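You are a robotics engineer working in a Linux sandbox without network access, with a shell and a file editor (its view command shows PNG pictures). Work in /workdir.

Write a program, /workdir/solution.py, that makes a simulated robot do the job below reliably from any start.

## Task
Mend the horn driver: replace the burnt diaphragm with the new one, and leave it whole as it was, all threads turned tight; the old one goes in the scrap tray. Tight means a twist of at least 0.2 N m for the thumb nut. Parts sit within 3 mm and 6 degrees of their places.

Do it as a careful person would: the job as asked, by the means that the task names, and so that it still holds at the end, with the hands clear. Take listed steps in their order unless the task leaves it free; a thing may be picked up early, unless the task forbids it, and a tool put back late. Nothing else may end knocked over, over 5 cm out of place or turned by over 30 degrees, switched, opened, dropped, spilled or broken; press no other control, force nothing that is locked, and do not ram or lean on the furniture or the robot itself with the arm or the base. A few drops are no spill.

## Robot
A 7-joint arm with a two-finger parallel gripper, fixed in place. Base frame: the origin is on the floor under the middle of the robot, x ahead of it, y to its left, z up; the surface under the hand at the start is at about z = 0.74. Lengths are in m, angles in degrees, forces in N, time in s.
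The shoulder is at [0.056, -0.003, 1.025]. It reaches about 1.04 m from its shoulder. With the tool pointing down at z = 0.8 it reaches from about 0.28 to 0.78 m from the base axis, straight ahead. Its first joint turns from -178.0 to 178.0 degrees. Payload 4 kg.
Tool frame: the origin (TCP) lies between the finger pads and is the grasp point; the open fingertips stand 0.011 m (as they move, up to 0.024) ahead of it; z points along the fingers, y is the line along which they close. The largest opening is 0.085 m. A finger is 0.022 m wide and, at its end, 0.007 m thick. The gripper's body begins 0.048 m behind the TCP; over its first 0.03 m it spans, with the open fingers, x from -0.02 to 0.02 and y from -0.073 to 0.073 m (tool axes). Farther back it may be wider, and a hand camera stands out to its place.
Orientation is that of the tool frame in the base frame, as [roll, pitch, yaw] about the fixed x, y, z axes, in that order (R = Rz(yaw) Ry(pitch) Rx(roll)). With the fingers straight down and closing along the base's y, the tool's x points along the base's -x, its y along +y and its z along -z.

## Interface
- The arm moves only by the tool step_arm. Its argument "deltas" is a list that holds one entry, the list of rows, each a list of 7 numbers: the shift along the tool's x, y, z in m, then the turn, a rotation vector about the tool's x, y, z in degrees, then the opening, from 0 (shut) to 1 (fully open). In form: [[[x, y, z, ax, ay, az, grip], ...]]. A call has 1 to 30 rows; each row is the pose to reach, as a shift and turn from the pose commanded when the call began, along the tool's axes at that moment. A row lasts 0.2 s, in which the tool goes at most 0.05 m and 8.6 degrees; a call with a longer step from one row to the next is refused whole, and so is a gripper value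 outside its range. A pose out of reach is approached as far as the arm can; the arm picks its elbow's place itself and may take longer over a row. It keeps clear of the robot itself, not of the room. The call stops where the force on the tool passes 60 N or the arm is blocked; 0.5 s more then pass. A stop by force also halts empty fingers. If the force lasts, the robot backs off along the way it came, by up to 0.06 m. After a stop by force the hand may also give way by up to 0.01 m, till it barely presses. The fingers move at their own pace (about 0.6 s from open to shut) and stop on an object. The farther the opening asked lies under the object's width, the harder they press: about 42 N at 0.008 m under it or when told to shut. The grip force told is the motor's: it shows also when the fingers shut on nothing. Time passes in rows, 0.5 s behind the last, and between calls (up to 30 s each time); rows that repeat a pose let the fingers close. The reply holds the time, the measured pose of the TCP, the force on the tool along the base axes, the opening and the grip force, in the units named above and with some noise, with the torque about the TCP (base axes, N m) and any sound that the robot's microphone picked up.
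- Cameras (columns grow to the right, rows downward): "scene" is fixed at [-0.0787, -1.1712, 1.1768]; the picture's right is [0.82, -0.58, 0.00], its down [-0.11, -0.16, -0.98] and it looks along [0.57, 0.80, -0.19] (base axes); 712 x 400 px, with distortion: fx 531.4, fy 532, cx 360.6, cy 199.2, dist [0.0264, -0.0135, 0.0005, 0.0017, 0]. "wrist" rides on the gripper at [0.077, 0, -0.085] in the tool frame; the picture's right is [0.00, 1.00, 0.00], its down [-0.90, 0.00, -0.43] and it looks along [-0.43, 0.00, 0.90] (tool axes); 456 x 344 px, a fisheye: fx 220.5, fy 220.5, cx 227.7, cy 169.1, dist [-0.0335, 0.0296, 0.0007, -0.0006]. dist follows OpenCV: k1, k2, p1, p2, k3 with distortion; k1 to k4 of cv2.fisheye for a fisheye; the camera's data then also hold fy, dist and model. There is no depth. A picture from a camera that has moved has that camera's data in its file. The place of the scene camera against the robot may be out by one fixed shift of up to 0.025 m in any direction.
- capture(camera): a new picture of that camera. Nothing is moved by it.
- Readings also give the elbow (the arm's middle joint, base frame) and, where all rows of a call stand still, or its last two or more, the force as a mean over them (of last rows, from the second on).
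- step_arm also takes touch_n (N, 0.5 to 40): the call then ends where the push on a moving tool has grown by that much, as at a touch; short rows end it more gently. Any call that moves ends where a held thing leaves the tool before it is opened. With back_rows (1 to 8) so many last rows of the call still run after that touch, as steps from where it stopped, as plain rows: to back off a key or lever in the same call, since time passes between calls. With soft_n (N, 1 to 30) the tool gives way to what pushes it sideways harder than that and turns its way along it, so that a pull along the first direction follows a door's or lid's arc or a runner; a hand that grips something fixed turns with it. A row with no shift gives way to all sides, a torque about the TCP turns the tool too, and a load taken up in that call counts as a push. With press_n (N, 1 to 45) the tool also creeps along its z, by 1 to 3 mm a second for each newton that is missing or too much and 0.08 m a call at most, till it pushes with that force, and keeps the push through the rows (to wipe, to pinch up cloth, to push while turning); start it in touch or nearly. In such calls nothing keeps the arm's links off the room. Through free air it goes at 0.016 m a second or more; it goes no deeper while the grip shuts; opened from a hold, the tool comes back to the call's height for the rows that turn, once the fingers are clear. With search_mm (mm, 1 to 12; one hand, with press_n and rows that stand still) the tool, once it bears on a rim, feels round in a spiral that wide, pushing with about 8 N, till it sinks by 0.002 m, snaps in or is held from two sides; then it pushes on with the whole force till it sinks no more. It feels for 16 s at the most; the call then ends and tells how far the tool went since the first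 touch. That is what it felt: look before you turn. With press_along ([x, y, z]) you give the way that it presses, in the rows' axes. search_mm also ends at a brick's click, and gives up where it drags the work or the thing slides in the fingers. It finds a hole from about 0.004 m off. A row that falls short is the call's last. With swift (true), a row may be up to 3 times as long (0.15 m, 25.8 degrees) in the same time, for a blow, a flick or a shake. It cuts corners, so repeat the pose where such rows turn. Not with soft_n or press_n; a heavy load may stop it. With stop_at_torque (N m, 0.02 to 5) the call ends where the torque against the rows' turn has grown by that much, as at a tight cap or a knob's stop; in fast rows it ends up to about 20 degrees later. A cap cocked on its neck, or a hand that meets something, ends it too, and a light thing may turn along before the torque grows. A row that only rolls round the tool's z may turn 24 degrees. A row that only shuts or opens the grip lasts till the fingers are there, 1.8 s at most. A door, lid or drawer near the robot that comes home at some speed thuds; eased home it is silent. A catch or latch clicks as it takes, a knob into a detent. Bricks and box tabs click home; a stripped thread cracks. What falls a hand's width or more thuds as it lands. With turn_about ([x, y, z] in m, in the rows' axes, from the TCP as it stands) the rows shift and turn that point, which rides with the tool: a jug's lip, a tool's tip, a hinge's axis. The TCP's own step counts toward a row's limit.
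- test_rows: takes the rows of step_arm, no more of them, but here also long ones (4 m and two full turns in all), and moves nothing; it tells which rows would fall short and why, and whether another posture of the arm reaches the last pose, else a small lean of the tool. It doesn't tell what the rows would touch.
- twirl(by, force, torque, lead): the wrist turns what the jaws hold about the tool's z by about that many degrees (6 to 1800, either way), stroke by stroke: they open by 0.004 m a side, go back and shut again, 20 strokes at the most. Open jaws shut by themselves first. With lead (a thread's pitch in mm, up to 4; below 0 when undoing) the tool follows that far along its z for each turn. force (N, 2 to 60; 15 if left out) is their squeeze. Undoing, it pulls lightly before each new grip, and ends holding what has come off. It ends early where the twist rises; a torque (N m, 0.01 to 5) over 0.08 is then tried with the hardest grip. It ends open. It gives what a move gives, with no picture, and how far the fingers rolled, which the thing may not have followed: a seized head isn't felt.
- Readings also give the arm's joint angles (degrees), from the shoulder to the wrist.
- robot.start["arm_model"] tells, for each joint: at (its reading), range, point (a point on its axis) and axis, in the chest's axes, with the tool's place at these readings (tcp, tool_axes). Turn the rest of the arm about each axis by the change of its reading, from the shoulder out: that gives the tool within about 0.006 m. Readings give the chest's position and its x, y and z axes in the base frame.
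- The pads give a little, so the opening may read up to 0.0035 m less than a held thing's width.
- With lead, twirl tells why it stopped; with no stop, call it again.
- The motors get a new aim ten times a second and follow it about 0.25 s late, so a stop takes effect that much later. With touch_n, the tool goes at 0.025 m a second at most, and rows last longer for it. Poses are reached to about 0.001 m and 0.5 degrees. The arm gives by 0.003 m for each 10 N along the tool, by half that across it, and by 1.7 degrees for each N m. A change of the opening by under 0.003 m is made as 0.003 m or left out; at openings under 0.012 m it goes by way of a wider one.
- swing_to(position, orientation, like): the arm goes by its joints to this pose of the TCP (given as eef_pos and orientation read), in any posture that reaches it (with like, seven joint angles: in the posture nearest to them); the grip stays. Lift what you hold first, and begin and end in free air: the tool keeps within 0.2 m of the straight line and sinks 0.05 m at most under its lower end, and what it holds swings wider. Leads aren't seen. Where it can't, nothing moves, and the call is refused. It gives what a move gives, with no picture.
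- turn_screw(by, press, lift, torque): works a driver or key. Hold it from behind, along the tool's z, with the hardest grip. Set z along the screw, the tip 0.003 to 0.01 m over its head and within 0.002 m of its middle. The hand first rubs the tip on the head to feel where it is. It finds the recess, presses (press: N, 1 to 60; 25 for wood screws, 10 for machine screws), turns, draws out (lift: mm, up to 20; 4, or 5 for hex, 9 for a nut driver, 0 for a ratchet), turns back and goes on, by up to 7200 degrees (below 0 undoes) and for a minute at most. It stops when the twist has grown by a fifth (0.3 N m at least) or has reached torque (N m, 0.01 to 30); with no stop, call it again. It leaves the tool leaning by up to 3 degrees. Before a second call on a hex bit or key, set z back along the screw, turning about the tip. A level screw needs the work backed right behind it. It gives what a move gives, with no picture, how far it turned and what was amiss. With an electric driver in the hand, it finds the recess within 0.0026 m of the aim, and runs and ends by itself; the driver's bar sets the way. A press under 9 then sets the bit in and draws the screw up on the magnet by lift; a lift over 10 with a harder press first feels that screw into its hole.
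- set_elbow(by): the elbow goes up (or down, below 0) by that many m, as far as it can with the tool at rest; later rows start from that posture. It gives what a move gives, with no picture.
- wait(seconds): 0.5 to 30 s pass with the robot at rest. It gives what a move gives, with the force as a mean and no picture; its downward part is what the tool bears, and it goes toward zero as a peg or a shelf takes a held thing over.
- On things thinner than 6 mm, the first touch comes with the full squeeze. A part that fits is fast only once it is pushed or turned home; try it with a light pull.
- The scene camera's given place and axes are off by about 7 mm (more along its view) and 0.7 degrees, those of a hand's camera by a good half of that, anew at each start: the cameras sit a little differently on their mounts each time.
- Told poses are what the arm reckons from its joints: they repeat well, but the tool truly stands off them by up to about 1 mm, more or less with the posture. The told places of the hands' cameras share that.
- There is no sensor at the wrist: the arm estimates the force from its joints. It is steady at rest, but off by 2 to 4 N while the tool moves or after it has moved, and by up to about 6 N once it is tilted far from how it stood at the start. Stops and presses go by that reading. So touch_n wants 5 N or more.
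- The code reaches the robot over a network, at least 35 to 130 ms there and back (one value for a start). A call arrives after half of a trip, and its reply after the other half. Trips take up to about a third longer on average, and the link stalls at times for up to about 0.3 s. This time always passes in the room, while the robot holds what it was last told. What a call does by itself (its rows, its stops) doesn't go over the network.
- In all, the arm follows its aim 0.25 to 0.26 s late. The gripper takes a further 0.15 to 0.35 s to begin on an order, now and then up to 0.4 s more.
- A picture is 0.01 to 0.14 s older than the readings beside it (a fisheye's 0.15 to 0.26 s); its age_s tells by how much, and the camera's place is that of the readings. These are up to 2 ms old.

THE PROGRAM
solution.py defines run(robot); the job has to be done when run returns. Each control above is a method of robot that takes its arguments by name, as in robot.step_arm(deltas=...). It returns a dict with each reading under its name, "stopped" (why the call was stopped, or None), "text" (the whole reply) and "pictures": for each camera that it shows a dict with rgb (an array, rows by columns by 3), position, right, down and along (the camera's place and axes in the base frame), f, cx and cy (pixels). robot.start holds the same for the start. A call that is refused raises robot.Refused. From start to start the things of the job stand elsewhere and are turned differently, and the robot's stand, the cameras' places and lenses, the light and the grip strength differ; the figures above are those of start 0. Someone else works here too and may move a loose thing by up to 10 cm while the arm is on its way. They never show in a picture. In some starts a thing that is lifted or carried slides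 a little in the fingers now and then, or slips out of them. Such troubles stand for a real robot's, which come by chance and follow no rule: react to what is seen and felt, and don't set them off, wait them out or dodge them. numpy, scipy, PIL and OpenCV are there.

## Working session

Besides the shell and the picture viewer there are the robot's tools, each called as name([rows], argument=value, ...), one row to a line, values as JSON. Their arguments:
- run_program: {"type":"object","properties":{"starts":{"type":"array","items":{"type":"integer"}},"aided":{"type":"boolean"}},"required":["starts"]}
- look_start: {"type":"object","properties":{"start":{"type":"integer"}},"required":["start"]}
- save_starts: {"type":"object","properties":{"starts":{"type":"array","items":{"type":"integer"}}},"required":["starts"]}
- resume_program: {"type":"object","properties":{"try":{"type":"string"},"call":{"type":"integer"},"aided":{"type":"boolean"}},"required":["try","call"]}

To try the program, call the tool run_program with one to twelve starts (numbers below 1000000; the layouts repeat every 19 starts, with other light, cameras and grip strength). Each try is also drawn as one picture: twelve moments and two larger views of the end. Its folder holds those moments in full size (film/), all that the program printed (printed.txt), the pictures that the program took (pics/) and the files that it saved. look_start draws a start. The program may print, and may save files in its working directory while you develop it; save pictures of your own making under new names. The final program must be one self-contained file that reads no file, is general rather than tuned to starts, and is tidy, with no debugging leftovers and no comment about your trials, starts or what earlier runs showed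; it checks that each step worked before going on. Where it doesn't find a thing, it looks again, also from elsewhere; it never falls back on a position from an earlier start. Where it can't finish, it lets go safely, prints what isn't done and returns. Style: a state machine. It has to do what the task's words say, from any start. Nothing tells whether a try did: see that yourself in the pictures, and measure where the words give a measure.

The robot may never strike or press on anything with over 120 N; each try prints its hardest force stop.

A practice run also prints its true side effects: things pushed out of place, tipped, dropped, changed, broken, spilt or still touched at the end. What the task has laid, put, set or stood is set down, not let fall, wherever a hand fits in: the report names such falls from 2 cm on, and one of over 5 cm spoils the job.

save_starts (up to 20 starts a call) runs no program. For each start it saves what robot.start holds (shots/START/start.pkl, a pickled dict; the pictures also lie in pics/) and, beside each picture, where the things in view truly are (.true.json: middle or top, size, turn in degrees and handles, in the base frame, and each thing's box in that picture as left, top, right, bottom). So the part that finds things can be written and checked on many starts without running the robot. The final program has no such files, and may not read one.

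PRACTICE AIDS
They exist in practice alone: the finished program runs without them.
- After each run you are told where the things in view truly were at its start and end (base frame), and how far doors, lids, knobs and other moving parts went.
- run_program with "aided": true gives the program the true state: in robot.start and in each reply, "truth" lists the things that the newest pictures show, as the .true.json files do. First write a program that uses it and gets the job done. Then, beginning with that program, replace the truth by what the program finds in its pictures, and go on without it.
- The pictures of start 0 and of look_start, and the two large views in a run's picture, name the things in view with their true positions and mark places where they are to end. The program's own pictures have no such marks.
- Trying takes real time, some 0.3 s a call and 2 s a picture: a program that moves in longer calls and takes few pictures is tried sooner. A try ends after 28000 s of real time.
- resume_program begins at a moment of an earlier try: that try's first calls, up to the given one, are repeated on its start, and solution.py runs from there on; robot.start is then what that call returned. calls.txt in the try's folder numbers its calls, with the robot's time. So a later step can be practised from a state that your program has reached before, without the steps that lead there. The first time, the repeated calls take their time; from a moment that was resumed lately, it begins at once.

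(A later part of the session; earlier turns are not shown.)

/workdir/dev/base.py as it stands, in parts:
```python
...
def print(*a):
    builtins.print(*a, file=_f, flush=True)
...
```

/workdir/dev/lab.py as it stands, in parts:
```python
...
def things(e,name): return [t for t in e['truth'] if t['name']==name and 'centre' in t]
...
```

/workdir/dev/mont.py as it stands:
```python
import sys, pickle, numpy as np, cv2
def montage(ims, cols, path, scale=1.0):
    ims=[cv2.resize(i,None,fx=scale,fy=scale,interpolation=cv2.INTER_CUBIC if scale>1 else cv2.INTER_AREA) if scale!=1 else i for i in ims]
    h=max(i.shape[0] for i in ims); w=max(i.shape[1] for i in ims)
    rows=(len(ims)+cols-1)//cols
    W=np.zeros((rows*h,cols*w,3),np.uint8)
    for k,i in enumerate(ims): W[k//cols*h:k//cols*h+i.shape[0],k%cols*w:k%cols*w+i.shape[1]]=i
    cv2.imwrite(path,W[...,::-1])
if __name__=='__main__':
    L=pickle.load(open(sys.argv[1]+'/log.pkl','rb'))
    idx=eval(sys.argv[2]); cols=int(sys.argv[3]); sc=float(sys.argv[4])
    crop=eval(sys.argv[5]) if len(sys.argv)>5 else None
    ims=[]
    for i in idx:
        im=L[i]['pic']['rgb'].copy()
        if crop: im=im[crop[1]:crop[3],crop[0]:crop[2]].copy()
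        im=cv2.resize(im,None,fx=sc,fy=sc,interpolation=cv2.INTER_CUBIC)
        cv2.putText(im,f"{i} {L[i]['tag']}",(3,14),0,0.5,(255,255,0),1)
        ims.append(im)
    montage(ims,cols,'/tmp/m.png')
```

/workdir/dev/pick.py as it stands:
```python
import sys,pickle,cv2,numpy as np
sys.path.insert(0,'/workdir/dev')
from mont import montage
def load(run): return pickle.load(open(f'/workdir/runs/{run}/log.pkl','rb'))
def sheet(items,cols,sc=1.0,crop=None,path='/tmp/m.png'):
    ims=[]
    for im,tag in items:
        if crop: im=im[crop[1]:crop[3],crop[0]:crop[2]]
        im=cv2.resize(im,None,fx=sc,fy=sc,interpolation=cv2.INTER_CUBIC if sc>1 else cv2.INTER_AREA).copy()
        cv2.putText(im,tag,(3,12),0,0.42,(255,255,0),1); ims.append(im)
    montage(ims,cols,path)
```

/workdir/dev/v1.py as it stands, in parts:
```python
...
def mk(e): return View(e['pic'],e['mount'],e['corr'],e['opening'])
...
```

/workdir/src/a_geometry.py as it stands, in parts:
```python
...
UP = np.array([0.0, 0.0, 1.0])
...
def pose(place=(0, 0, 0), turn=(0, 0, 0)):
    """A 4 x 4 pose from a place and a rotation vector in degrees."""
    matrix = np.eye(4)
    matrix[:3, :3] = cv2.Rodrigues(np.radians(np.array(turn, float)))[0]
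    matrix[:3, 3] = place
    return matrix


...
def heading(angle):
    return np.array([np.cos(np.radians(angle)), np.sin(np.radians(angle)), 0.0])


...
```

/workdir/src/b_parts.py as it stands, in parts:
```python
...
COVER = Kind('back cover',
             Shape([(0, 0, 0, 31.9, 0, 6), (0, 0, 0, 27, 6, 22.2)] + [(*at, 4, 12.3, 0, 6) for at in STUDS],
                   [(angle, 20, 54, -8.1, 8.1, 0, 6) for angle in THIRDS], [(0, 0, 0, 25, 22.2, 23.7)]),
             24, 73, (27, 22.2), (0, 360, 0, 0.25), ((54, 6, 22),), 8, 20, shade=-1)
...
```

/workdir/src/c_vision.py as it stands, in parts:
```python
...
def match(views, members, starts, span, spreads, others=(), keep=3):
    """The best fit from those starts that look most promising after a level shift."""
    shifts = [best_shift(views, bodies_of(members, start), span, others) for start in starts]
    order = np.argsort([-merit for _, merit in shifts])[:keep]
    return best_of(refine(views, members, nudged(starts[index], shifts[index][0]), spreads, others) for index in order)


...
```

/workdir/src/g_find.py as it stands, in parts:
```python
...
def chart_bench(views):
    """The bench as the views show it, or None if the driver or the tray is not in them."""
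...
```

```bash
cd /workdir; cat dev/harness.py dev/x_drop.py dev/v1.py dev/v3.py dev/edit.py dev/drops.py dev/stat.py; ls dev runs | head -120
```

```text
# ================= development harness (not part of the final program)
import pickle, time, traceback, random
_f = open('out.txt', 'w'); _T0 = time.time(); PICS = []; NOW = dict(truth=[], t=0, calls=0, tag='', reply=None)
np.set_printoptions(precision=1, suppress=True, linewidth=200)
def log(*a): print(*a, file=_f, flush=True)
def mm(x): return (np.array(x) * 1e3).round(1)
class Proxy:
    def __init__(s, robot): s.robot = robot; s.start = robot.start; s.Refused = robot.Refused
    def __getattr__(s, name):
        def call(**k):
            NOW['calls'] += 1
            try: r = getattr(s.robot, name)(**k)
            except s.Refused as e: log('    REFUSED', name, str(e)[:300]); raise
            if name == 'capture':
                NOW['truth'] = r.get('truth', [])
                if SAVE: PICS.append(dict(tag=NOW['tag'], cam=k['camera'], pic=r['pictures'][k['camera']], truth=NOW['truth'], opening=JOB.arm.opening, corr=JOB.arm.correction, mount=JOB.arm.mount, t=NOW['t'], driver=None if JOB.bench is None else JOB.bench.driver))
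            elif 'time_s' in r:
                NOW['t'] = r['time_s']; NOW['reply'] = r
                extra = {q: r[q] for q in r if q not in ('stopped', 'text', 'time_s', 'eef_pos', 'orientation', 'wrist_force', 'torque', 'opening', 'gripper_force', 'joint angles', 'elbow', "joints allow a turn about the tool's z of", 'chest position', 'chest axes', 'truth', 'pictures', 'arm_model', 'mean force') and not q.startswith('stopped in row')}
                if extra or (r['stopped'] and 'as much as was asked' not in r['stopped']): log('    >>', NOW['calls'], name, str(extra)[:400], r['stopped'], r['joint angles'])
            return r
        return call
def true_err(kind, frame):
    ts = [t for t in NOW['truth'] if t['name'] == kind.name and 'centre' in t]
    if not ts: return 'no truth'
    mid = placed(frame, kind.middle); t = min(ts, key=lambda t: np.linalg.norm(t['centre'] - mid)); c = np.array(t['centre'])
    if kind is COVER: c = c - 0.0153 * heading(t['yaw'] + 90)
    return f"err {mm(mid - c)} tilt {tilt_of(frame):.1f}/{t['tilt']}" + (f" yaw {wrap(bearing(frame[:, 0]) - t['yaw'] - 90, 120):.1f}" if kind is COVER else '')
def watch(name, tell):
    f = globals()[name]
    def g(*a, **k):
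        t0 = time.process_time(); r = f(*a, **k); dt = time.process_time() - t0
        log('   ', f'p{len(PICS) - 1}', name, tell(r, *a), f'cpu {dt:.0f}' if dt > 3 else ''); return r
    globals()[name] = g
def drv(fit):
    m = [t for t in NOW['truth'] if t['name'] == 'driver magnet' and 'centre' in t]
    return f'{fit.support:.2f} ' + (f"err {mm(fit.pose[:3, 3] - [*m[0]['centre'][:2], .804])} yaw {wrap(bearing(fit.pose[:, 0]) - m[0]['yaw'] - 90, 120):.1f}" if m else '')
watch('fit_lying', lambda r, v, b, p: f'{r.support:.2f} {true_err(p.kind, r.pose)}')
watch('fit_on_stud', lambda r, v, b, p: f'{r.support:.2f} {true_err(p.kind, r.pose)} rise {mm(r.pose[2, 3] - b.driver[2, 3] - .041)}')
watch('fit_held', lambda r, v, b, p, g, o: f'{r.support:.2f} {true_err(p.kind, r.pose)} hold {mm((inverse(v.tool) @ r.pose)[:3, 3])} open {mm(o)}')
watch('study', lambda r, v, b, p, h: f'{r.support:.2f} {true_err(p.kind, r.pose)} hint {mm(h[:2])}')
watch('fit_driver', lambda r, *a: drv(r))
watch('calibrate_camera', lambda r, *a: f'{drv(r[0])} corr {mm(r[1][:3, 3])} {turn_of(r[1])}')
watch('chart_bench', lambda b, *a: b and f"{drv(Fit(1, b.driver))} mat {mm(b.mat[:2, 3])} {bearing(b.mat[:, 0]):.0f} tray {mm(b.tray[:2, 3])} true {[(t.get('centre'), t['yaw']) for t in NOW['truth'] if t['name'] in ('grey bench mat', 'scrap tray') and 'centre' in t]}")
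def wrap_state(name):
    f = getattr(Job, name)
    def g(s):
        NOW['tag'] = name + (' ' + s.part.kind.name if s.part else ''); NOW['state'] = name
        if name != 'choose': log(f"{NOW['tag'].upper()} ({s.part.place.name if s.part else ''}) call {NOW['calls']} t {NOW['t']:.0f} real {time.time() - _T0:.0f}")
        hook(s, name)
        try: return f(s)
        except (Setback, s.robot.Refused) as e: log('  SETBACK', e, '| at', mm(s.arm.tool[:3, 3]), s.arm.values(s.arm.tool)[3:], NOW['reply']['joint angles'], s.arm.stopped[:90]); raise
    setattr(Job, name, g)
for _s in State:
    if _s is not State.DONE: wrap_state(_s.name.lower())
_touch = Job.touch_down
def touch_down(s, target, *a):
    r = _touch(s, target, *a); log('    touch', mm(r), 'lateral', mm(s.arm.tool[:2, 3] - target[:2, 3]), 'at', mm(target[:3, 3]), 'tw %.0f' % s.arm.twist(target), s.arm.values(target)[4:], NOW['reply']['joint angles']); return r
Job.touch_down = touch_down
_choose = Job.choose_grasp
def choose_grasp(s):
    t0 = time.process_time(); g, tool = _choose(s); log('    grasp w', mm(g.width), 'open', mm(g.opening), 'rest', g.rest, 'at', mm(tool[:3, 3]), 'tw %.0f' % s.arm.twist(tool), s.arm.values(tool)[4:], 'cpu %.0f' % (time.process_time() - t0)); return g, tool
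Job.choose_grasp = choose_grasp
def hook(job, name): pass
SAVE = True
def run(robot):
    global JOB, RNG
    RNG = random.Random(int(robot.start['pictures']['wrist']['rgb'].sum()))
    JOB = Job(Proxy(robot))
    try: JOB.run()
    except Exception: log(traceback.format_exc())
    finally:
        log('END', NOW['calls'], NOW['t'], round(time.time() - _T0), 'left', len(JOB.bench.steps()) if JOB.bench else None, JOB.trouble)
        pickle.dump(PICS, open('log.pkl', 'wb'))
_travel = Job.travel
DROPS = dict(n=0, last=None)
def travel(s, goal, opening=None):
    arm = s.arm
    key = (id(s.part), s.goal)
    if s.holding and key != DROPS['last'] and NOW['state'] in ('set_down', 'fit', 'scrap') and apart(goal[:3, 3], arm.aim[:3, 3]) > 0.03:
        DROPS['last'] = key
        if RNG.random() < (0.6 if s.part.kind is NUT else 0.45):
            ways = route(arm, s.bench, goal, placed(s.grasp.hold, s.part.kind.skin))
            cum = np.cumsum([0] + [np.linalg.norm(a[:3, 3] - b[:3, 3]) for a, b in zip([arm.aim] + ways, ways)])[1:]
            k = int(np.searchsorted(cum, cum[-1] * RNG.uniform(0.25, 0.9))); k = min(max(k, 2), len(ways) - 1)
            grip = arm.grip
            arm.move(*ways[:k - 1])
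            arm.grip = s.grasp.width + 0.006
            arm.move(*ways[k - 1:k + 1]); arm.send([[0] * 6] * 3); arm.set_grip(grip)
            DROPS['n'] += 1
            log('  INJECTED DROP', s.part.kind.name, mm(arm.tool[:3, 3]), 'from driver', mm(apart(arm.tool[:3, 3], s.bench.driver[:3, 3])), 'gripping', arm.gripping)
            s.check_hold()
    return _travel(s, goal, opening)
Job.travel = travel
from lab import *
def mk(e): return View(e['pic'],e['mount'],e['corr'],e['opening'])
def bench_of(L):
    V=[mk(e) for e in L[:2]]; b=chart_bench(V); b.move_driver(next(e['driver'] for e in L if e['tag'].startswith('search'))); return b
if __name__=='__main__':
    L=load('014_start6'); print([e['tag'] for e in L]); b=bench_of(L); pickle.dump((b.driver,b.mat,b.tray,b.room,b.grey),open('/tmp/b6.pkl','wb'))
    V=[mk(e) for e in L[-3:]]; t=things(L[-1],'new diaphragm')[0]; print(t)
    f=study(V,b,b.stack[NEW],np.array([.452,-.112,0])); print(f)
    sheet([(overlay(v,[(DIAPHRAGM,f.pose)],(),4,60),'') for v in V]+[(overlay(v,[(DIAPHRAGM,pose((9,9,9)))],(),4,60,v.pixels(f.pose[:3,3])),'') for v in V],3,1)
from v1 import *
for run in sys.argv[1:]:
    L=load(run); b=bench_of(L)
    S=[i for i,e in enumerate(L) if e['tag'].startswith('search')]; ends=[i for i in S if i+1 not in S]
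    for i in ends:
        name=L[i]['tag'][7:]; part=next(p for p in b.parts if p.kind.name==name); V=[mk(e) for e in L[i-2:i+1]]
        t=things(L[i],name)[0]; c=np.array(t['centre'])
        for off in ((.004,0,0),(-.004,.006,0)):
            t0=time.time(); f=study(V,b,part,c*(1,1,0)+off); print(run,name,'%.2f'%f.support,(placed(f.pose,part.kind.middle)-c)*1e3,'%.1f/%s'%(tilt_of(f.pose),t['tilt']),'%.0fs'%(time.time()-t0))
def sub(path, old, new):
    path='/workdir/src/'+path
    s=open(path).read(); assert s.count(old)==1,(path,old[:60],s.count(old)); open(path,'w').write(s.replace(old,new))
import sys,re,glob
# one line per search: what was found
for f in sorted(glob.glob(f'/workdir/runs/{sys.argv[1]}_*/out.txt')):
    run=f.split('/')[-2][9:]; out=[]
    for l in open(f):
        if 'INJECTED' in l: out.append('\n  '+l.split('DROP ')[1].split(' [')[0].split()[-1]+':')
        m=re.match(r'\s+p(\d+) study ([\d.]+) (?:err \[([^\]]+)\] tilt ([\d.]+)/(\d+))?',l)
        if m and out:
            e=max(abs(float(x)) for x in m[3].split()) if m[3] else -1
            out.append(f'[p{m[1]} {m[2]} e{e:.0f} t{float(m[4] or 0):.0f}/{m[5]}]')
        if 'SETBACK' in l and out and 'slipped' not in l: out.append('<'+re.sub(r'the (thumb nut|back cover|felt damper|cork gasket|clamp ring|\w+ diaphragm) ?','',l.split('SETBACK ')[1].split(' |')[0])[:14]+'>')
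        if 'Traceback' in l: out.append('TRACEBACK')
        if l.startswith('END'): out.append('\n  '+l.strip())
    print(run,' '.join(x[:420] for x in ' '.join(out).split('\n ') ).replace('  ','\n  ') if 0 else '\n'.join(x[:330] for x in ' '.join(out).split('\n')))
import sys,re,glob,collections,numpy as np
S=collections.defaultdict(list)
for f in sorted(glob.glob(f'/workdir/runs/{sys.argv[1]}_*/out.txt')):
    tag=''; run=f.split('/')[-2][4:]
    for l in open(f):
        if re.match('[A-Z]',l): tag=l.split(' call')[0]; head=l.strip()
        if 'INJECT' in l or 'SETBACK' in l or 'REFUSED' in l or 'Traceback' in l or l.startswith('END') or ('>>' in l and 'twirl' not in l) or (l.startswith('SEARCH') and 'call 18 ' not in l) or ('study' in l and 'call 18 ' not in head): print(run,'|',tag if l[0]==' ' else '','|',l.strip()[:210])
        m=re.match(r'\s+p(\d+) (\w+) ([\d.]+) err \[([^\]]+)\]',l)
        if m: S[m[2],re.sub(r' \(.*','',tag) if m[2]!='fit_driver' else ''].append((float(m[3]),*map(float,m[4].split()),run,m[1]))
        m=re.match(r'\s+touch ([-\d.]+) lateral \[([^\]]+)\]',l)
        if m: S['touch',re.sub(r' \(.*','',tag)].append((float(m[1]),*map(float,m[2].split()),0,run,''))
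if len(sys.argv)>2:
  for k in sorted(S):
    a=np.array([r[:4] for r in S[k]]); h=np.hypot(a[:,1],a[:,2]); w=S[k][a[:,0].argmin()]; e=S[k][h.argmax()]
    print(f'{k[0]:12s} {k[1]:26s} n{len(a):3d} sup {a[:,0].min():.2f} {np.median(a[:,0]):.2f} {a[:,0].max():.2f} ({w[4][5:]}p{w[5]}) xy {np.median(h):.1f} {h.max():.1f} ({e[4][5:]}p{e[5]}) z {a[:,3].min():.1f} {a[:,3].max():.1f}')
dev:
aided.py
base.py
drops.py
dry.py
dry2.py
e1.py
e2.py
e3.py
e4.py
e5.py
e6.py
e7.py
e8.py
e9.py
edit.py
handview.py
harness.py
lab.py
mont.py
pick.py
stat.py
stub.py
t1.py
t2.py
t3.py
t4.py
t5.py
t6.py
u1.py
u2.py
u3.py
u4.py
v1.py
v2.py
v3.py
v4.py
v5.py
v6.py
v7.py
v8.py
v9.py
x_drop.py
x_quick.py

runs:
002_start1
003_start1
004_start1
005_start1
005_start14
005_start2
005_start8
006_start1
007_start1
008_start1
009_start1
010_start1
011_start1
012_start0
012_start10
012_start13
012_start14
012_start16
012_start17
012_start18
012_start3
012_start4
012_start5
012_start6
012_start8
013_start19
013_start20
013_start21
013_start23
013_start24
013_start25
013_start27
013_start29
013_start33
013_start35
013_start36
013_start37
014_start14
014_start4
014_start6
014_start8
015_start38
015_start39
015_start40
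015_start41
015_start42
015_start43
015_start44
015_start45
015_start47
015_start52
015_start54
015_start55
016_start46
016_start48
016_start49
016_start50
016_start51
016_start53
016_start56
016_start57
016_start58
016_start61
016_start63
016_start71
```

```bash
cd /workdir; cat dev/lab.py; grep -n "burnt\|BURNT" runs/016_start48/out.txt | head -20; grep -n -B14 -A12 "no room" runs/016_start48/out.txt | head -70 | cut -c1-220
```

```text
import sys,pickle,time,os; sys.path.insert(0,'/workdir/dev')
from pick import *
for _f in sorted(os.listdir('/workdir/src')):
    if _f[0] in 'abcdefgh' and _f.endswith('.py'): exec(compile(open('/workdir/src/'+_f).read(),_f,'exec'))
np.set_printoptions(precision=2,suppress=True,linewidth=170)
MOUNT=None
def mount_of(L):
    ms=[]
    for e in L:
        if e['cam']=='wrist':
            T=np.eye(4);T[:3,:3]=e['R'];T[:3,3]=e['p']; ms.append(inverse(T)@camera_pose(e['pic']))
    M=pose(np.median([m[:3,3] for m in ms],0)); M[:3,:3]=Rotation.from_matrix([m[:3,:3] for m in ms]).mean().as_matrix(); return M
def mkview(e,M,corr=np.eye(4)):
    v=View(e['pic'],M,corr,e['opening']); v.e=e; return v
def overlay(v,bodies,others=(),sc=4,half=50,c=None):
    _,_,px,n=visible_edges(v,bodies,others)
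    if c is None: c=(px.min(0)+px.max(0))/2 if len(px) else np.array([228,172])
    o=np.clip(np.round(c).astype(int)-half,0,np.array([456,344])-2*half)
    im=cv2.resize(v.rgb[o[1]:o[1]+2*half,o[0]:o[0]+2*half],None,fx=sc,fy=sc,interpolation=cv2.INTER_CUBIC).copy()
    for u in (px-o+.5)*sc-.5: 
        x,y=np.round(u).astype(int)
        if 0<=x<im.shape[1]-1 and 0<=y<im.shape[0]-1: im[y:y+2,x:x+2]=(255,0,255)
    return im
def things(e,name): return [t for t in e['truth'] if t['name']==name and 'centre' in t]
def true_driver(e):
    m=things(e,'driver magnet')[0]; return pose([*m['centre'][:2],0.804],UP*(m['yaw']+90))
123:LOCATE BURNT DIAPHRAGM (SEAT) call 225 t 636 real 1323
124:  SETBACK there is no room to take the burnt diaphragm | at [656.5 117.1 828.7] [15.4  0.1  0.3] [-8.8, 60.6, -47.6, 64.7, 42.6, 71.4, -20.5] 
125:SEARCH BURNT DIAPHRAGM (LOST) call 225 t 636 real 1447
133:LOCATE BURNT DIAPHRAGM (ASTRAY) call 235 t 683 real 1544
134:  SETBACK there is no room to take the burnt diaphragm | at [582.3 256.7 917.3] [158.2  -0.2  -0.2] [-1.2, 62.4, -75.3, 65.6, 59.3, 89.3, 97.7] 
135:SEARCH BURNT DIAPHRAGM (LOST) call 235 t 683 real 1638
143:LOCATE BURNT DIAPHRAGM (ASTRAY) call 245 t 732 real 1705
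144:  SETBACK there is no room to take the burnt diaphragm | at [583.8 255.3 917.5] [102.1   0.2  -0.2] [-0.4, 58.8, -67.7, 65.6, 52.6, 85.0, 44.8] 
145:SEARCH BURNT DIAPHRAGM (LOST) call 245 t 732 real 1774
153:GIVE_UP BURNT DIAPHRAGM (ASTRAY) call 255 t 779 real 1837
154:WITHDRAW BURNT DIAPHRAGM (ASTRAY) call 255 t 779 real 1837
156:END 256 794.6 1849 left 9 there is no room to take the burnt diaphragm
65-    touch 4.9 lateral [0.1 0.2] at [525.4  77.8 773.4] tw 111 [2.8 1.5] [-25.3, 59.1, -58.2, 98.0, 55.1, 57.5, 67.1]
66-    p39 fit_lying 0.68 err [-0.8  0.  -0.9] tilt 0.0/0 
67-LOCATE CLAMP RING (SEAT) call 166 t 484 real 988
68-    grasp w 57.5 open 71.5 rest 0 at [579.7 255.3 842.8] tw 109 [0. 0.] cpu 0
69-    p40 fit_driver 0.65 err [ 1.   0.8 -0.6] yaw -0.2 
70-    p40 fit_lying 0.69 err [ 1.1  0.5 -0.1] tilt 0.0/0 
71-TAKE CLAMP RING (SEAT) call 168 t 487 real 993
72-    p41 fit_lying 0.63 err [ 1.  -0.4 -0.1] tilt 0.0/0 
73-    p42 fit_held 0.63 err [ 0.5 -0.4 -0.8] tilt 0.0/0 hold [ 0.   0.2 22.9] open 58.0 
74-SET_DOWN CLAMP RING (HAND) call 174 t 495 real 1011
75-    p43 fit_held 0.65 err [ 0.1 -0.4 -1.1] tilt 0.1/0 hold [ 0.1  0.2 22.9] open 58.0 
76-    touch 0.1 lateral [-0.2  0. ] at [499.9 439.8 770.3] tw 90 [ 0.1 -0. ] [23.7, 69.5, -54.7, 63.3, 53.9, 70.9, 61.0]
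77-    p44 fit_lying 0.72 err [-1.   0.3 -0.1] tilt 0.0/0 
78-LOCATE CORK GASKET (SEAT) call 181 t 508 real 1035
79:  SETBACK there is no room to take the cork gasket | at [499.2 439.8 831. ] [134.6   0.2  -0.1] [23.8, 64.7, -56.0, 61.0, 50.4, 76.2, 62.5] 
80-SEARCH CORK GASKET (LOST) call 181 t 508 real 1120
81-    >> 188 step_arm {'stops so far': '1, the hardest at 60 N'} stopped in row 15: the force on the tool passed its limit at 60 N (the readings are from after the stop); the commanded pose is now the measured one [-2.3
82-  SETBACK the arm does not get to where it has to | at [845.9   1.7 867.6] [ 30.   -0.9 -13.6] [-2.3, 72.7, -23.4, 16.0, 24.2, 79.1, 25.9] stopped in row 15: the force on the tool passed its limit at 60 N (the reading
83-SEARCH CORK GASKET (LOST) call 188 t 553 real 1173
84-    >> 189 step_arm {'stops so far': '1, the hardest at 60 N'} None [-1.6, 67.3, -22.9, 12.3, 23.4, 84.0, 27.0]
85-    >> 190 step_arm {'stops so far': '1, the hardest at 60 N'} None [-1.7, 67.2, -22.9, 12.4, 23.4, 84.0, 27.0]
86-    >> 191 step_arm {'stops so far': '1, the hardest at 60 N'} None [14.3, 42.9, -25.6, 61.4, 17.5, 78.9, -10.6]
87-    >> 193 step_arm {'stops so far': '1, the hardest at 60 N'} None [-3.3, 74.0, -32.7, 15.1, 31.9, 82.3, 90.5]
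88-  SETBACK the arm does not get to where it has to | at [832.6   4.4 861.4] [ 95.4   0.3 -10.9] [-3.3, 74.0, -32.7, 15.1, 31.9, 82.3, 90.5] 
89-SEARCH CORK GASKET (LOST) call 193 t 564 real 1194
90-    >> 194 step_arm {'stops so far': '1, the hardest at 60 N'} None [-2.8, 67.5, -32.0, 13.0, 30.9, 86.5, 90.9]
91-    >> 195 step_arm {'stops so far': '1, the hardest at 60 N'} None [-2.7, 67.6, -32.0, 12.7, 30.9, 86.7, 91.0]
--
110-    p56 fit_lying 0.74 err [-0.9 -0.3 -0.6] tilt 0.0/0 
111-    >> 216 step_arm {'stops so far': '1, the hardest at 60 N'} None [3.7, 57.4, -48.5, 72.3, 42.5, 68.6, -38.6]
112-    >> 217 step_arm {'stops so far': '1, the hardest at 60 N'} None [3.7, 56.4, -48.9, 71.4, 41.6, 70.1, -37.9]
113-    p57 fit_held 0.63 err [-1.5  0.1 -0.4] tilt 0.1/0 hold [-0.1  0.2 22. ] open 57.1 
114-SET_DOWN CORK GASKET (HAND) call 218 t 624 real 1305
115-    >> 219 step_arm {'stops so far': '1, the hardest at 60 N'} None [-8.9, 62.4, -47.0, 65.8, 43.9, 69.0, -21.3]
116-    p58 fit_held 0.61 err [-1.6 -0.4 -0.7] tilt 0.2/0 hold [-0.3  0.1 22. ] open 57.1 
117-    >> 221 step_arm {'stops so far': '1, the hardest at 60 N'} None [-9.2, 63.9, -47.6, 66.2, 45.4, 68.1, -22.2]
118-    >> 222 step_arm {'stops so far': '1, the hardest at 60 N'} stopped in row 18: the force on the tool changed by as much as was asked; the commanded pose now lies on the row's line, as far along as the tool got [-8
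119-    touch -0.3 lateral [-0.5  0.5] at [656.4 116.2 769.4] tw 4 [0.  0.3] [-8.8, 65.3, -46.3, 67.2, 46.0, 65.7, -22.8]
120-    >> 223 step_arm {'stops so far': '1, the hardest at 60 N'} None [-8.8, 65.3, -46.3, 67.2, 46.0, 65.7, -22.8]
121-    >> 224 step_arm {'stops so far': '1, the hardest at 60 N'} None [-8.8, 60.6, -47.6, 64.7, 42.6, 71.4, -20.5]
122-    p59 fit_lying 0.73 err [-1.   1.  -0.6] tilt 0.0/0 
123-LOCATE BURNT DIAPHRAGM (SEAT) call 225 t 636 real 1323
124:  SETBACK there is no room to take the burnt diaphragm | at [656.5 117.1 828.7] [15.4  0.1  0.3] [-8.8, 60.6, -47.6, 64.7, 42.6, 71.4, -20.5] 
125-SEARCH BURNT DIAPHRAGM (LOST) call 225 t 636 real 1447
126-    >> 226 step_arm {'stops so far': '1, the hardest at 60 N'} None [-7.1, 53.3, -50.5, 52.9, 38.1, 87.6, -15.4]
127-    >> 227 step_arm {'stops so far': '1, the hardest at 60 N'} None [-7.1, 53.3, -50.5, 52.8, 38.1, 87.6, -15.4]
128-    >> 228 step_arm {'stops so far': '1, the hardest at 60 N'} None [4.4, 49.8, -53.0, 60.8, 37.7, 85.1, -22.7]
129-    >> 230 step_arm {'stops so far': '1, the hardest at 60 N'} None [8.5, 48.3, -38.0, 66.1, 28.5, 74.5, -86.1]
130-    >> 232 step_arm {'stops so far': '1, the hardest at 60 N'} None [1.7, 54.9, -58.5, 65.9, 45.0, 81.0, 4.3]
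131-    >> 234 step_arm {'stops so far': '1, the hardest at 60 N'} None [-1.2, 62.4, -75.3, 65.6, 59.3, 89.3, 97.7]
132-    p63 study 0.65 err [-1.   0.1 -6.8] tilt 9.5/0 hint [582. 256.] cpu 14
133-LOCATE BURNT DIAPHRAGM (ASTRAY) call 235 t 683 real 1544
134:  SETBACK there is no room to take the burnt diaphragm | at [582.3 256.7 917.3] [158.2  -0.2  -0.2] [-1.2, 62.4, -75.3, 65.6, 59.3, 89.3, 97.7] 
135-SEARCH BURNT DIAPHRAGM (LOST) call 235 t 683 real 1638
136-    >> 236 step_arm {'stops so far': '1, the hardest at 60 N'} None [-0.3, 59.9, -77.3, 61.1, 58.1, 94.4, 99.6]
137-    >> 237 step_arm {'stops so far': '1, the hardest at 60 N'} None [-0.3, 60.0, -77.3, 61.1, 58.2, 94.3, 99.5]
138-    >> 238 step_arm {'stops so far': '1, the hardest at 60 N'} None [4.3, 50.1, -53.4, 60.5, 38.0, 85.4, -22.7]
139-    >> 240 step_arm {'stops so far': '1, the hardest at 60 N'} None [13.4, 45.8, -26.1, 66.0, 19.2, 72.2, -136.3]
140-    >> 242 step_arm {'stops so far': '1, the hardest at 60 N'} None [4.9, 51.6, -48.2, 65.2, 36.6, 77.8, -46.9]
141-    >> 244 step_arm {'stops so far': '1, the hardest at 60 N'} None [-0.4, 58.8, -67.7, 65.6, 52.6, 85.0, 44.8]
142-    p67 study 0.67 err [-1. -0. -7.] tilt 9.8/0 hint [584. 256.] cpu 12
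143-LOCATE BURNT DIAPHRAGM (ASTRAY) call 245 t 732 real 1705
144:  SETBACK there is no room to take the burnt diaphragm | at [583.8 255.3 917.5] [102.1   0.2  -0.2] [-0.4, 58.8, -67.7, 65.6, 52.6, 85.0, 44.8] 
145-SEARCH BURNT DIAPHRAGM (LOST) call 245 t 732 real 1774
146-    >> 246 step_arm {'stops so far': '1, the hardest at 60 N'} None [0.8, 56.1, -68.1, 60.9, 50.3, 89.7, 47.2]
147-    >> 247 step_arm {'stops so far': '1, the hardest at 60 N'} None [0.8, 56.1, -68.0, 60.9, 50.4, 89.8, 47.1]
148-    >> 248 step_arm {'stops so far': '1, the hardest at 60 N'} None [3.9, 50.7, -55.1, 60.3, 39.4, 86.1, -23.2]
149-    >> 250 step_arm {'stops so far': '1, the hardest at 60 N'} None [-0.8, 60.2, -70.9, 65.8, 55.4, 86.8, 67.3]
150-    >> 252 step_arm {'stops so far': '1, the hardest at 60 N'} None [3.2, 53.5, -54.0, 65.4, 41.3, 79.9, -25.3]
151-    >> 254 step_arm {'stops so far': '1, the hardest at 60 N'} None [11.1, 46.7, -31.8, 66.3, 23.6, 73.1, -115.3]
```

```bash
cd /workdir; cat dev/dry.py dev/stub.py dev/v9.py | head -120; ls -la runs/016_start48 | head; du -sh runs; df -h /workdir | tail -1
```

```text
from lab import *
import lab, types
CAL=pickle.load(open('/tmp/cal2.pkl','rb'))
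class Refused(Exception): pass
class Fake:
    Refused=Refused
    def __init__(s,n):
        s.start=pickle.load(open(f'/workdir/shots/{n%19}/start.pkl','rb')); s.T=tool_pose((.5,0,1.0),0); s.g=.085; s.rows=0; s.job=None; s.calls=0; s.least=1
    def reply(s,stopped=None):
        j=s.job; w=j.grasp.width if j and j.grasp and s.g<j.grasp.width-.005 and s.g>0 else None
        return dict(eef_pos=s.T[:3,3].tolist(),orientation=Rotation.from_matrix(s.T[:3,:3]).as_euler('xyz',degrees=True).tolist(),opening=w or s.g,gripper_force=30 if w else 0,stopped=stopped)
    def step_arm(s,deltas,**k):
        prev=np.zeros(6); assert 1<=len(deltas[0])<=30,len(deltas[0]); s.calls+=1
        for r in deltas[0]:
            d=np.array(r[:6])-prev; prev=np.array(r[:6]); roll=abs(d[3])+abs(d[4])<1e-6
            assert np.linalg.norm(d[:3])<=.05 and np.linalg.norm(d[3:])<=(24 if roll else 8.6),d
            T=s.T@pose(r[:3],r[3:6]); s.rows+=1
            if s.job.arm.stretch(T)>s.job.arm.span+.0015: print('   OUT OF REACH',s.job.arm.stretch(T))
            c=s.job.bench.hand_clearance(T,(round(r[6]*.085,3),),s.job.part) if s.rows%2 else 1
            if c<-.0012: print('   CLEAR %.4f'%c,s.job.state,s.job.part.kind.name)
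        s.T=T; s.g=r[6]*.085; return s.reply()
    def twirl(s,**k): s.g=.038; s.job.part.pose=s.job.bench.driver@s.job.part.seat; return s.reply('torque asked')
def make(n):
    C,D,mat,tray,room,grey=CAL[n]; r=Fake(n); j=Job(r); r.job=j; j.arm.read(r.reply()); b=j.bench=Bench(D,mat.copy(),tray.copy(),room,grey)
    nd=things(load(f'013_start{n}')[0],'new diaphragm')[0]; p=b.stack[NEW]; p.pose=pose([*nd['centre'][:2],.748]); p.place=Place.BENCH
    cover,felt,ring,gasket,burnt,new=b.stack.values()
    j.arm.look=lambda:types.SimpleNamespace(tool=j.arm.tool)
    def touch(t,beyond=0): j.arm.move(t); return 0
    j.touch_down=touch
    lab.fit_lying=lambda v,b,p:Fit(1,p.pose); lab.fit_on_stud=lab.fit_lying; lab.fit_driver=lambda v,b,**k:Fit(1,b.driver)
    lab.fit_held=lambda v,b,p,g,o:Fit(1,v.tool@g.hold); lab.spot_tray=lambda v,f,g:b.tray
    def search():
        p=j.part; t=tilt_of(p.pose)
        if p.kind is NUT and 60<t<110: p.pose=nudged(p.pose,turn=unit(np.cross(UP,p.pose[:3,2]))*(71-t)); p.pose[2,3]+=b.floor(p.middle)-placed(p.pose,NUT.skin)[:,2].min()
        elif t<65: p.pose=pose([*p.middle[:2],b.floor(p.middle)])
        p.place=b.place_of(p); j.rise(); return State.CHOOSE
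    j.search=search
    return r,j
def go(r,j,verbose=True,until=None):
    j.state=State.CHOOSE
    while j.state is not State.DONE and not (until and until()):
        t0=time.time(); st=j.state
        try: j.state=getattr(j,st.name.lower())()
        except Setback as e: print('   SETBACK',st,e); j.state=j.recover(st,e)
        if verbose and st in(State.SET_DOWN,State.SCRAP,State.TAKE) or time.time()-t0>4: print('  ',st.name,j.part.kind.name,j.part.place.name,j.part.middle,'tilt %.0f'%tilt_of(j.part.pose),'tw %.0f lean'%j.arm.twist(j.target),j.arm.values(j.target)[4:].round(),'w',j.grasp.width,j.grasp.opening,'rest',j.grasp.rest,'%.1fs'%(time.time()-t0))
if __name__=='__main__':
    for n in eval(sys.argv[1]):
        r,j=make(n); t0=time.time(); spots=[]
        ol=j.lay
        def lay(f): spots.append((j.part.kind.name[:4],*(f[:2,3]*1000).round().astype(int).tolist(),*([round(tilt_of(f))] if tilt_of(f)>.1 else []))); ol(f)
        j.lay=lay; go(r,j,False); print(n,j.bench.driver[:2,3],'rows',r.rows,'calls',r.calls,'cpu %.0f'%(time.time()-t0),spots)
from lab import *
import json,glob
class Stub:
    def __init__(s,n): s.start=pickle.load(open(f'/workdir/shots/{n}/start.pkl','rb'))
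def layout(n):
    ts=[]
    for f in glob.glob(f'/workdir/shots/{n}/pics/*.true.json'):
        d=json.load(open(f)); ts+=d if isinstance(d,list) else d['things']
    g=lambda name,key='centre':next((t for t in ts if t['name']==name and key in t),None)
    m=g('driver magnet'); D=pose([*m['centre'][:2],.804],UP*(m['yaw']+90))
    tr=g('scrap tray','top'); T=pose([*tr['top'][:2],.748],UP*tr['yaw'])
    return ts,D,T,g('grey bench mat'),g('new diaphragm')
from v1 import *
ims=[]
for run,name,idx in eval(sys.argv[1]):
    L=load(run)
    for i in idx:
        v=mk(L[i]); ts=things(L[i],name) or things(L[idx[0]],name); t=ts[0]
        ims.append((overlay(v,[(FELT.shape,pose((9,9,9)))],(),float(sys.argv[2]),int(sys.argv[3]),v.pixels(np.array(t['centre']))),f'{run} {i}'))
    print(run,t)
sheet(ims,int(sys.argv[4]),1)
total 34628
drwxr-xr-x  4 agent agent     4096 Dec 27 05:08 .
drwxr-xr-x 67 agent agent     4096 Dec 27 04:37 ..
-rw-r--r--  1 agent agent     5160 Jan  1  1970 calls.txt
drwxr-xr-x  2 agent agent     4096 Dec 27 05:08 film
-rw-r--r--  1 agent agent  1252880 Jan  1  1970 film.png
-rw-r--r--  1 agent agent 34068293 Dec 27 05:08 log.pkl
-rw-r--r--  1 agent agent    13512 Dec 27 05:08 out.txt
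drwxr-xr-x  2 agent agent     4096 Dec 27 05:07 pics
-rw-r--r--  1 agent agent      427 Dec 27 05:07 printed.txt
3.7G	runs
/dev/vda        252G  5.1G   77G   7% /
```

```bash
cd /workdir; grep -v "stops so far" runs/016_start48/out.txt | sed -n 1,100p | cut -c1-170
```

```text
SURVEY () call 0 t 0 real 0
    p1 chart_bench 1.00 err [3. 2. 0.] yaw 0.0 mat [587. 154.] 91 tray [ 645. -166.] true [([0.585, 0.154, 0.744], -89.0)] cpu 7
CALIBRATE () call 4 t 10 real 40
    p6 calibrate_camera 0.66 err [-1.3  0.   0. ] yaw -0.2 corr [-1.2  2.7  3.2] [0.1 0.2 0.1] 
    touch -0.6 lateral [0.2 0.4] at [579.7 256.  886.5] tw -120 [0. 0.] [35.3, 44.7, 17.8, 70.8, -13.4, 66.4, -110.8]
    p6 calibrate_camera 0.66 err [-1.3  0.  -0.6] yaw -0.2 corr [-1.2  2.4  3.7] [0.1 0.2 0.1] 
SEARCH NEW DIAPHRAGM (LOST) call 18 t 46 real 92
    p10 study 0.64 err [128.3 280.   56.4] tilt 19.5/0 hint [584. 258.] cpu 10
UNSCREW THUMB NUT (SEAT) call 28 t 66 real 133
    p11 fit_driver 0.65 err [-1.2  0.  -0.6] yaw -0.1 
    p11 fit_on_stud 0.67 err [-0.5 -0.  -0.6] tilt 0.0/0 rise 0.0 
    p12 fit_held 0.52 err [-0.1  0.5 -0.4] tilt 0.1/0 hold [-0.8  0.1 33. ] open 25.7 
SET_DOWN THUMB NUT (HAND) call 48 t 163 real 295
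    p13 fit_held 0.51 err [ 0.5  0.4 -0. ] tilt 0.1/0 hold [-0.9  0.  33. ] open 25.7 
    touch 0.2 lateral [0.2 0.1] at [487.1 355.7 780.4] tw 151 [ 0.2 -0.2] [11.8, 64.8, -58.8, 80.8, 57.4, 66.5, 111.8]
    p14 fit_lying 0.77 err [-0.   0.7 -0.6] tilt 0.0/0 
UNSCREW THUMB NUT (SEAT) call 55 t 175 real 311
    p15 fit_driver 0.57 err [ 0.3  0.4 -0.6] yaw 0.4 
    p15 fit_on_stud 0.60 err [ 0.4  0.5 -0.8] tilt 0.0/0 rise -0.2 
    p16 fit_held 0.48 err [ 0.2  0.3 -1.1] tilt 0.0/0 hold [-0.8  0.2 33.1] open 25.7 
SET_DOWN THUMB NUT (HAND) call 77 t 265 real 509
    p17 fit_held 0.52 err [ 0.6  0.1 -1. ] tilt 0.2/0 hold [-0.2  0.2 33.1] open 25.7 
    touch -0.1 lateral [0.5 0.2] at [499.7 139.9 780.5] tw 150 [-0.1 -0.2] [-18.1, 60.6, -63.3, 101.6, 63.1, 61.1, 97.9]
    p18 fit_lying 0.73 err [-0.1  0.  -0.6] tilt 0.0/0 
UNSCREW THUMB NUT (SEAT) call 84 t 277 real 530
    p19 fit_driver 0.65 err [-0.9  0.8 -0.6] yaw -0.1 
    p19 fit_on_stud 0.66 err [-0.5  1.3 -0.4] tilt 0.0/0 rise 0.2 
    p20 fit_held 0.49 err [ 0.1  0.4 -0.9] tilt 0.0/0 hold [-1.   0.  33.3] open 25.7 
SET_DOWN THUMB NUT (HAND) call 105 t 370 real 772
    p21 fit_held 0.45 err [ 0.5  0.7 -0.8] tilt 0.1/0 hold [-1.4  0.1 33.3] open 25.7 
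    touch 0.0 lateral [-0.2 -0.2] at [582.5 116.3 780.7] tw 148 [ 0.2 -0.2] [-18.4, 65.9, -63.5, 85.4, 61.6, 68.0, 105.2]
    p22 fit_lying 0.78 err [-0.4  0.3 -0.6] tilt 0.0/0 
LOCATE BACK COVER (SEAT) call 113 t 383 real 794
    grasp w 54.0 open 68.0 rest 0 at [580.1 256.8 866.5] tw 139 [0. 0.] cpu 0
    p23 fit_driver 0.66 err [-0.2  0.4 -0.6] yaw 0.7 
    p23 fit_lying 0.65 err [-0.3  0.5 -0.6] tilt 0.0/0 yaw 0.3 
TAKE BACK COVER (SEAT) call 115 t 386 real 799
    p24 fit_lying 0.63 err [ 0.4  0.2 -0.6] tilt 0.0/0 yaw -0.5 
    p25 fit_held 0.57 err [ 0.5  0.3 -0.4] tilt 0.0/0 yaw 0.4 hold [-1.  0. 29.] open 54.1 
SET_DOWN BACK COVER (HAND) call 121 t 394 real 817
    >> 123 step_arm {'heard': 'thud'} None [12.4, 55.9, -64.4, 96.6, 55.3, 65.1, 72.2]
  INJECTED DROP back cover [378.9 351.9 828.9] from driver 222.4 gripping False
  SETBACK the back cover has slipped out | at [378.9 351.9 828.9] [165.3   0.1   0.2] [12.2, 55.9, -64.5, 96.6, 55.2, 65.1, 72.3] 
SEARCH BACK COVER (LOST) call 125 t 401 real 827
    p29 study 0.62 err [-0.7 -0.  -0.6] tilt 5.5/5 yaw -0.5 hint [402. 340.] cpu 18
LOCATE BACK COVER (ASTRAY) call 135 t 421 real 878
    grasp w 54.0 open 68.0 rest 0 at [401.8 338.6 774.4] tw 76 [ 0.1 -5.5] cpu 0
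    p30 fit_lying 0.60 err [-0.2 -0.  -0.6] tilt 5.5/5 yaw -0.5 
TAKE BACK COVER (ASTRAY) call 137 t 441 real 896
    p31 fit_lying 0.57 err [-0.2 -0.3 -0.6] tilt 5.5/5 yaw -0.9 
    p32 fit_held 0.54 err [ 0.6 -0.3 -0.8] tilt 5.4/5 yaw -0.6 hold [-0.1  0.2 28. ] open 53.2 
SET_DOWN BACK COVER (HAND) call 143 t 449 real 915
    p33 fit_held 0.57 err [-0.1 -0.9  0.2] tilt 0.4/0 yaw -0.6 hold [-0.2  0.2 28. ] open 53.2 
    touch 0.6 lateral [-0.3  0.4] at [319.8 380.  767.4] tw 65 [0.1 0. ] [24.4, 55.5, -52.0, 102.3, 55.7, 51.8, 18.4]
    p34 fit_lying 0.63 err [-0.1 -0.1 -0.6] tilt 0.0/0 yaw -0.5 
LOCATE FELT DAMPER (SEAT) call 150 t 461 real 939
    grasp w 44.0 open 58.0 rest 0 at [579.8 256.4 860.7] tw 94 [0. 0.] cpu 0
    p35 fit_driver 0.68 err [-0.3 -0.7 -0.6] yaw 0.0 
    p35 fit_lying 0.79 err [-0.5 -0.4 -0.4] tilt 0.0/0 
TAKE FELT DAMPER (SEAT) call 152 t 465 real 945
    p36 fit_lying 0.70 err [ 0.1  0.2 -0.4] tilt 0.0/0 
    p37 fit_held 0.56 err [-0.9 -0.3 -1.4] tilt 0.1/0 hold [ 0.7 -0.  31.1] open 36.4 
SET_DOWN FELT DAMPER (HAND) call 158 t 472 real 961
    p38 fit_held 0.55 err [-1.4  0.9  4.3] tilt 3.2/0 hold [ 1.2 -0.1 26.1] open 36.4 
    touch 4.9 lateral [0.1 0.2] at [525.4  77.8 773.4] tw 111 [2.8 1.5] [-25.3, 59.1, -58.2, 98.0, 55.1, 57.5, 67.1]
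    p39 fit_lying 0.68 err [-0.8  0.  -0.9] tilt 0.0/0 
LOCATE CLAMP RING (SEAT) call 166 t 484 real 988
    grasp w 57.5 open 71.5 rest 0 at [579.7 255.3 842.8] tw 109 [0. 0.] cpu 0
    p40 fit_driver 0.65 err [ 1.   0.8 -0.6] yaw -0.2 
    p40 fit_lying 0.69 err [ 1.1  0.5 -0.1] tilt 0.0/0 
TAKE CLAMP RING (SEAT) call 168 t 487 real 993
    p41 fit_lying 0.63 err [ 1.  -0.4 -0.1] tilt 0.0/0 
    p42 fit_held 0.63 err [ 0.5 -0.4 -0.8] tilt 0.0/0 hold [ 0.   0.2 22.9] open 58.0 
SET_DOWN CLAMP RING (HAND) call 174 t 495 real 1011
    p43 fit_held 0.65 err [ 0.1 -0.4 -1.1] tilt 0.1/0 hold [ 0.1  0.2 22.9] open 58.0 
    touch 0.1 lateral [-0.2  0. ] at [499.9 439.8 770.3] tw 90 [ 0.1 -0. ] [23.7, 69.5, -54.7, 63.3, 53.9, 70.9, 61.0]
    p44 fit_lying 0.72 err [-1.   0.3 -0.1] tilt 0.0/0 
LOCATE CORK GASKET (SEAT) call 181 t 508 real 1035
  SETBACK there is no room to take the cork gasket | at [499.2 439.8 831. ] [134.6   0.2  -0.1] [23.8, 64.7, -56.0, 61.0, 50.4, 76.2, 62.5] 
SEARCH CORK GASKET (LOST) call 181 t 508 real 1120
  SETBACK the arm does not get to where it has to | at [845.9   1.7 867.6] [ 30.   -0.9 -13.6] [-2.3, 72.7, -23.4, 16.0, 24.2, 79.1, 25.9] stopped in row 15: the force on
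SEARCH CORK GASKET (LOST) call 188 t 553 real 1173
  SETBACK the arm does not get to where it has to | at [832.6   4.4 861.4] [ 95.4   0.3 -10.9] [-3.3, 74.0, -32.7, 15.1, 31.9, 82.3, 90.5] 
SEARCH CORK GASKET (LOST) call 193 t 564 real 1194
    p51 study 0.22 err [ 296.7 -303.8  -53.2] tilt 88.8/0 hint [832.   6.] cpu 5
    p54 study 0.66 err [-1.1  0.7 -0.6] tilt 0.0/0 hint [581.  256.8] cpu 8
LOCATE CORK GASKET (SEAT) call 209 t 600 real 1278
    grasp w 57.5 open 71.5 rest 0 at [579.9 256.7 834.8] tw -12 [-0. -0.] cpu 2
    p55 fit_driver 0.69 err [-0.5 -0.1 -0.6] yaw 0.3 
    p55 fit_lying 0.67 err [-1.1 -0.  -0.6] tilt 0.0/0 
TAKE CORK GASKET (SEAT) call 212 t 616 real 1291
    p56 fit_lying 0.74 err [-0.9 -0.3 -0.6] tilt 0.0/0 
    p57 fit_held 0.63 err [-1.5  0.1 -0.4] tilt 0.1/0 hold [-0.1  0.2 22. ] open 57.1 
SET_DOWN CORK GASKET (HAND) call 218 t 624 real 1305
    p58 fit_held 0.61 err [-1.6 -0.4 -0.7] tilt 0.2/0 hold [-0.3  0.1 22. ] open 57.1 
    touch -0.3 lateral [-0.5  0.5] at [656.4 116.2 769.4] tw 4 [0.  0.3] [-8.8, 65.3, -46.3, 67.2, 46.0, 65.7, -22.8]
    p59 fit_lying 0.73 err [-1.   1.  -0.6] tilt 0.0/0 
LOCATE BURNT DIAPHRAGM (SEAT) call 225 t 636 real 1323
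  SETBACK there is no room to take the burnt diaphragm | at [656.5 117.1 828.7] [15.4  0.1  0.3] [-8.8, 60.6, -47.6, 64.7, 42.6, 71.4, -20.5] 
SEARCH BURNT DIAPHRAGM (LOST) call 225 t 636 real 1447
```

```bash
cd /workdir; cat dev/pick.py; cat > dev/w1.py <<'EOF'
# builds the benchmark of studies: /workdir/bm/*.pkl
from v1 import *
import re,glob
os.makedirs('/workdir/bm',exist_ok=True)
def centre_pose(kind,t):
    c=np.array(t['centre'])
    if kind is COVER: c=c-0.0153*heading(t['yaw']+90)
    return pose(c-kind.middle,UP*(t['yaw']+90))
if __name__=='__main__':
  for f in sorted(glob.glob('/workdir/runs/016_*/out.txt')+glob.glob('/workdir/runs/015_*/out.txt')):
    run=f.split('/')[-2]; L=load(run); b=chart_bench([mk(e) for e in L[:2]]); n=0
    for l in open(f):
        m=re.match(r'\s+p(\d+) study ([\d.]+) .*hint \[([^\]]+)\]',l)
        if not m: continue
        i=int(m[1]); hint=np.array([*map(float,m[3].split()),0])/1e3; name=L[i]['tag'][7:]
        seen={}
        for e in L[max(i-60,0):i+1]:
            for nm in {t['name'] for t in e['truth'] if 'centre' in t}: 
                if nm!='thumb nut': seen[nm]=things(e,nm)
        nuts=[]
        for e in L[i-3:i+1]:
            for t in things(e,'thumb nut'):
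                if all(np.linalg.norm(np.subtract(t['centre'],u['centre']))>.005 for u in nuts): nuts.append(t)
        seen['thumb nut']=nuts
        now=[t for e in L[i-2:i+1] for t in things(e,name)]
        pickle.dump(dict(run=run,i=i,name=name,hint=hint,old=float(m[2]),views=L[i-2:i+1],bench=(L[i]['driver'],b.mat,b.tray,b.room,b.grey),seen=seen,now=now),open(f'/workdir/bm/{run[:3]}_{run[9:]}_{i}.pkl','wb')); n+=1
    print(run,n,end='; ',flush=True)
EOF
python dev/w1.py; du -sh bm
```

```text
import sys,pickle,cv2,numpy as np
sys.path.insert(0,'/workdir/dev')
from mont import montage
def load(run): return pickle.load(open(f'/workdir/runs/{run}/log.pkl','rb'))
def sheet(items,cols,sc=1.0,crop=None,path='/tmp/m.png'):
    ims=[]
    for im,tag in items:
        if crop: im=im[crop[1]:crop[3],crop[0]:crop[2]]
        im=cv2.resize(im,None,fx=sc,fy=sc,interpolation=cv2.INTER_CUBIC if sc>1 else cv2.INTER_AREA).copy()
        cv2.putText(im,tag,(3,12),0,0.42,(255,255,0),1); ims.append(im)
    montage(ims,cols,path)
015_start38 1; 015_start39 1; 015_start40 2; 015_start41 1; 015_start42 1; 015_start43 1; 015_start44 2; 015_start45 1; 015_start47 1; 015_start52 2; 015_start54 1; 015_start55 1; 016_start46 24; 016_start48 7; 016_start49 35; 016_start50 32; 016_start51 38; 016_start53 12; 016_start56 14; 016_start57 11; 016_start58 61; 016_start61 22; 016_start63 101; 016_start71 10; 942M	bm
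```

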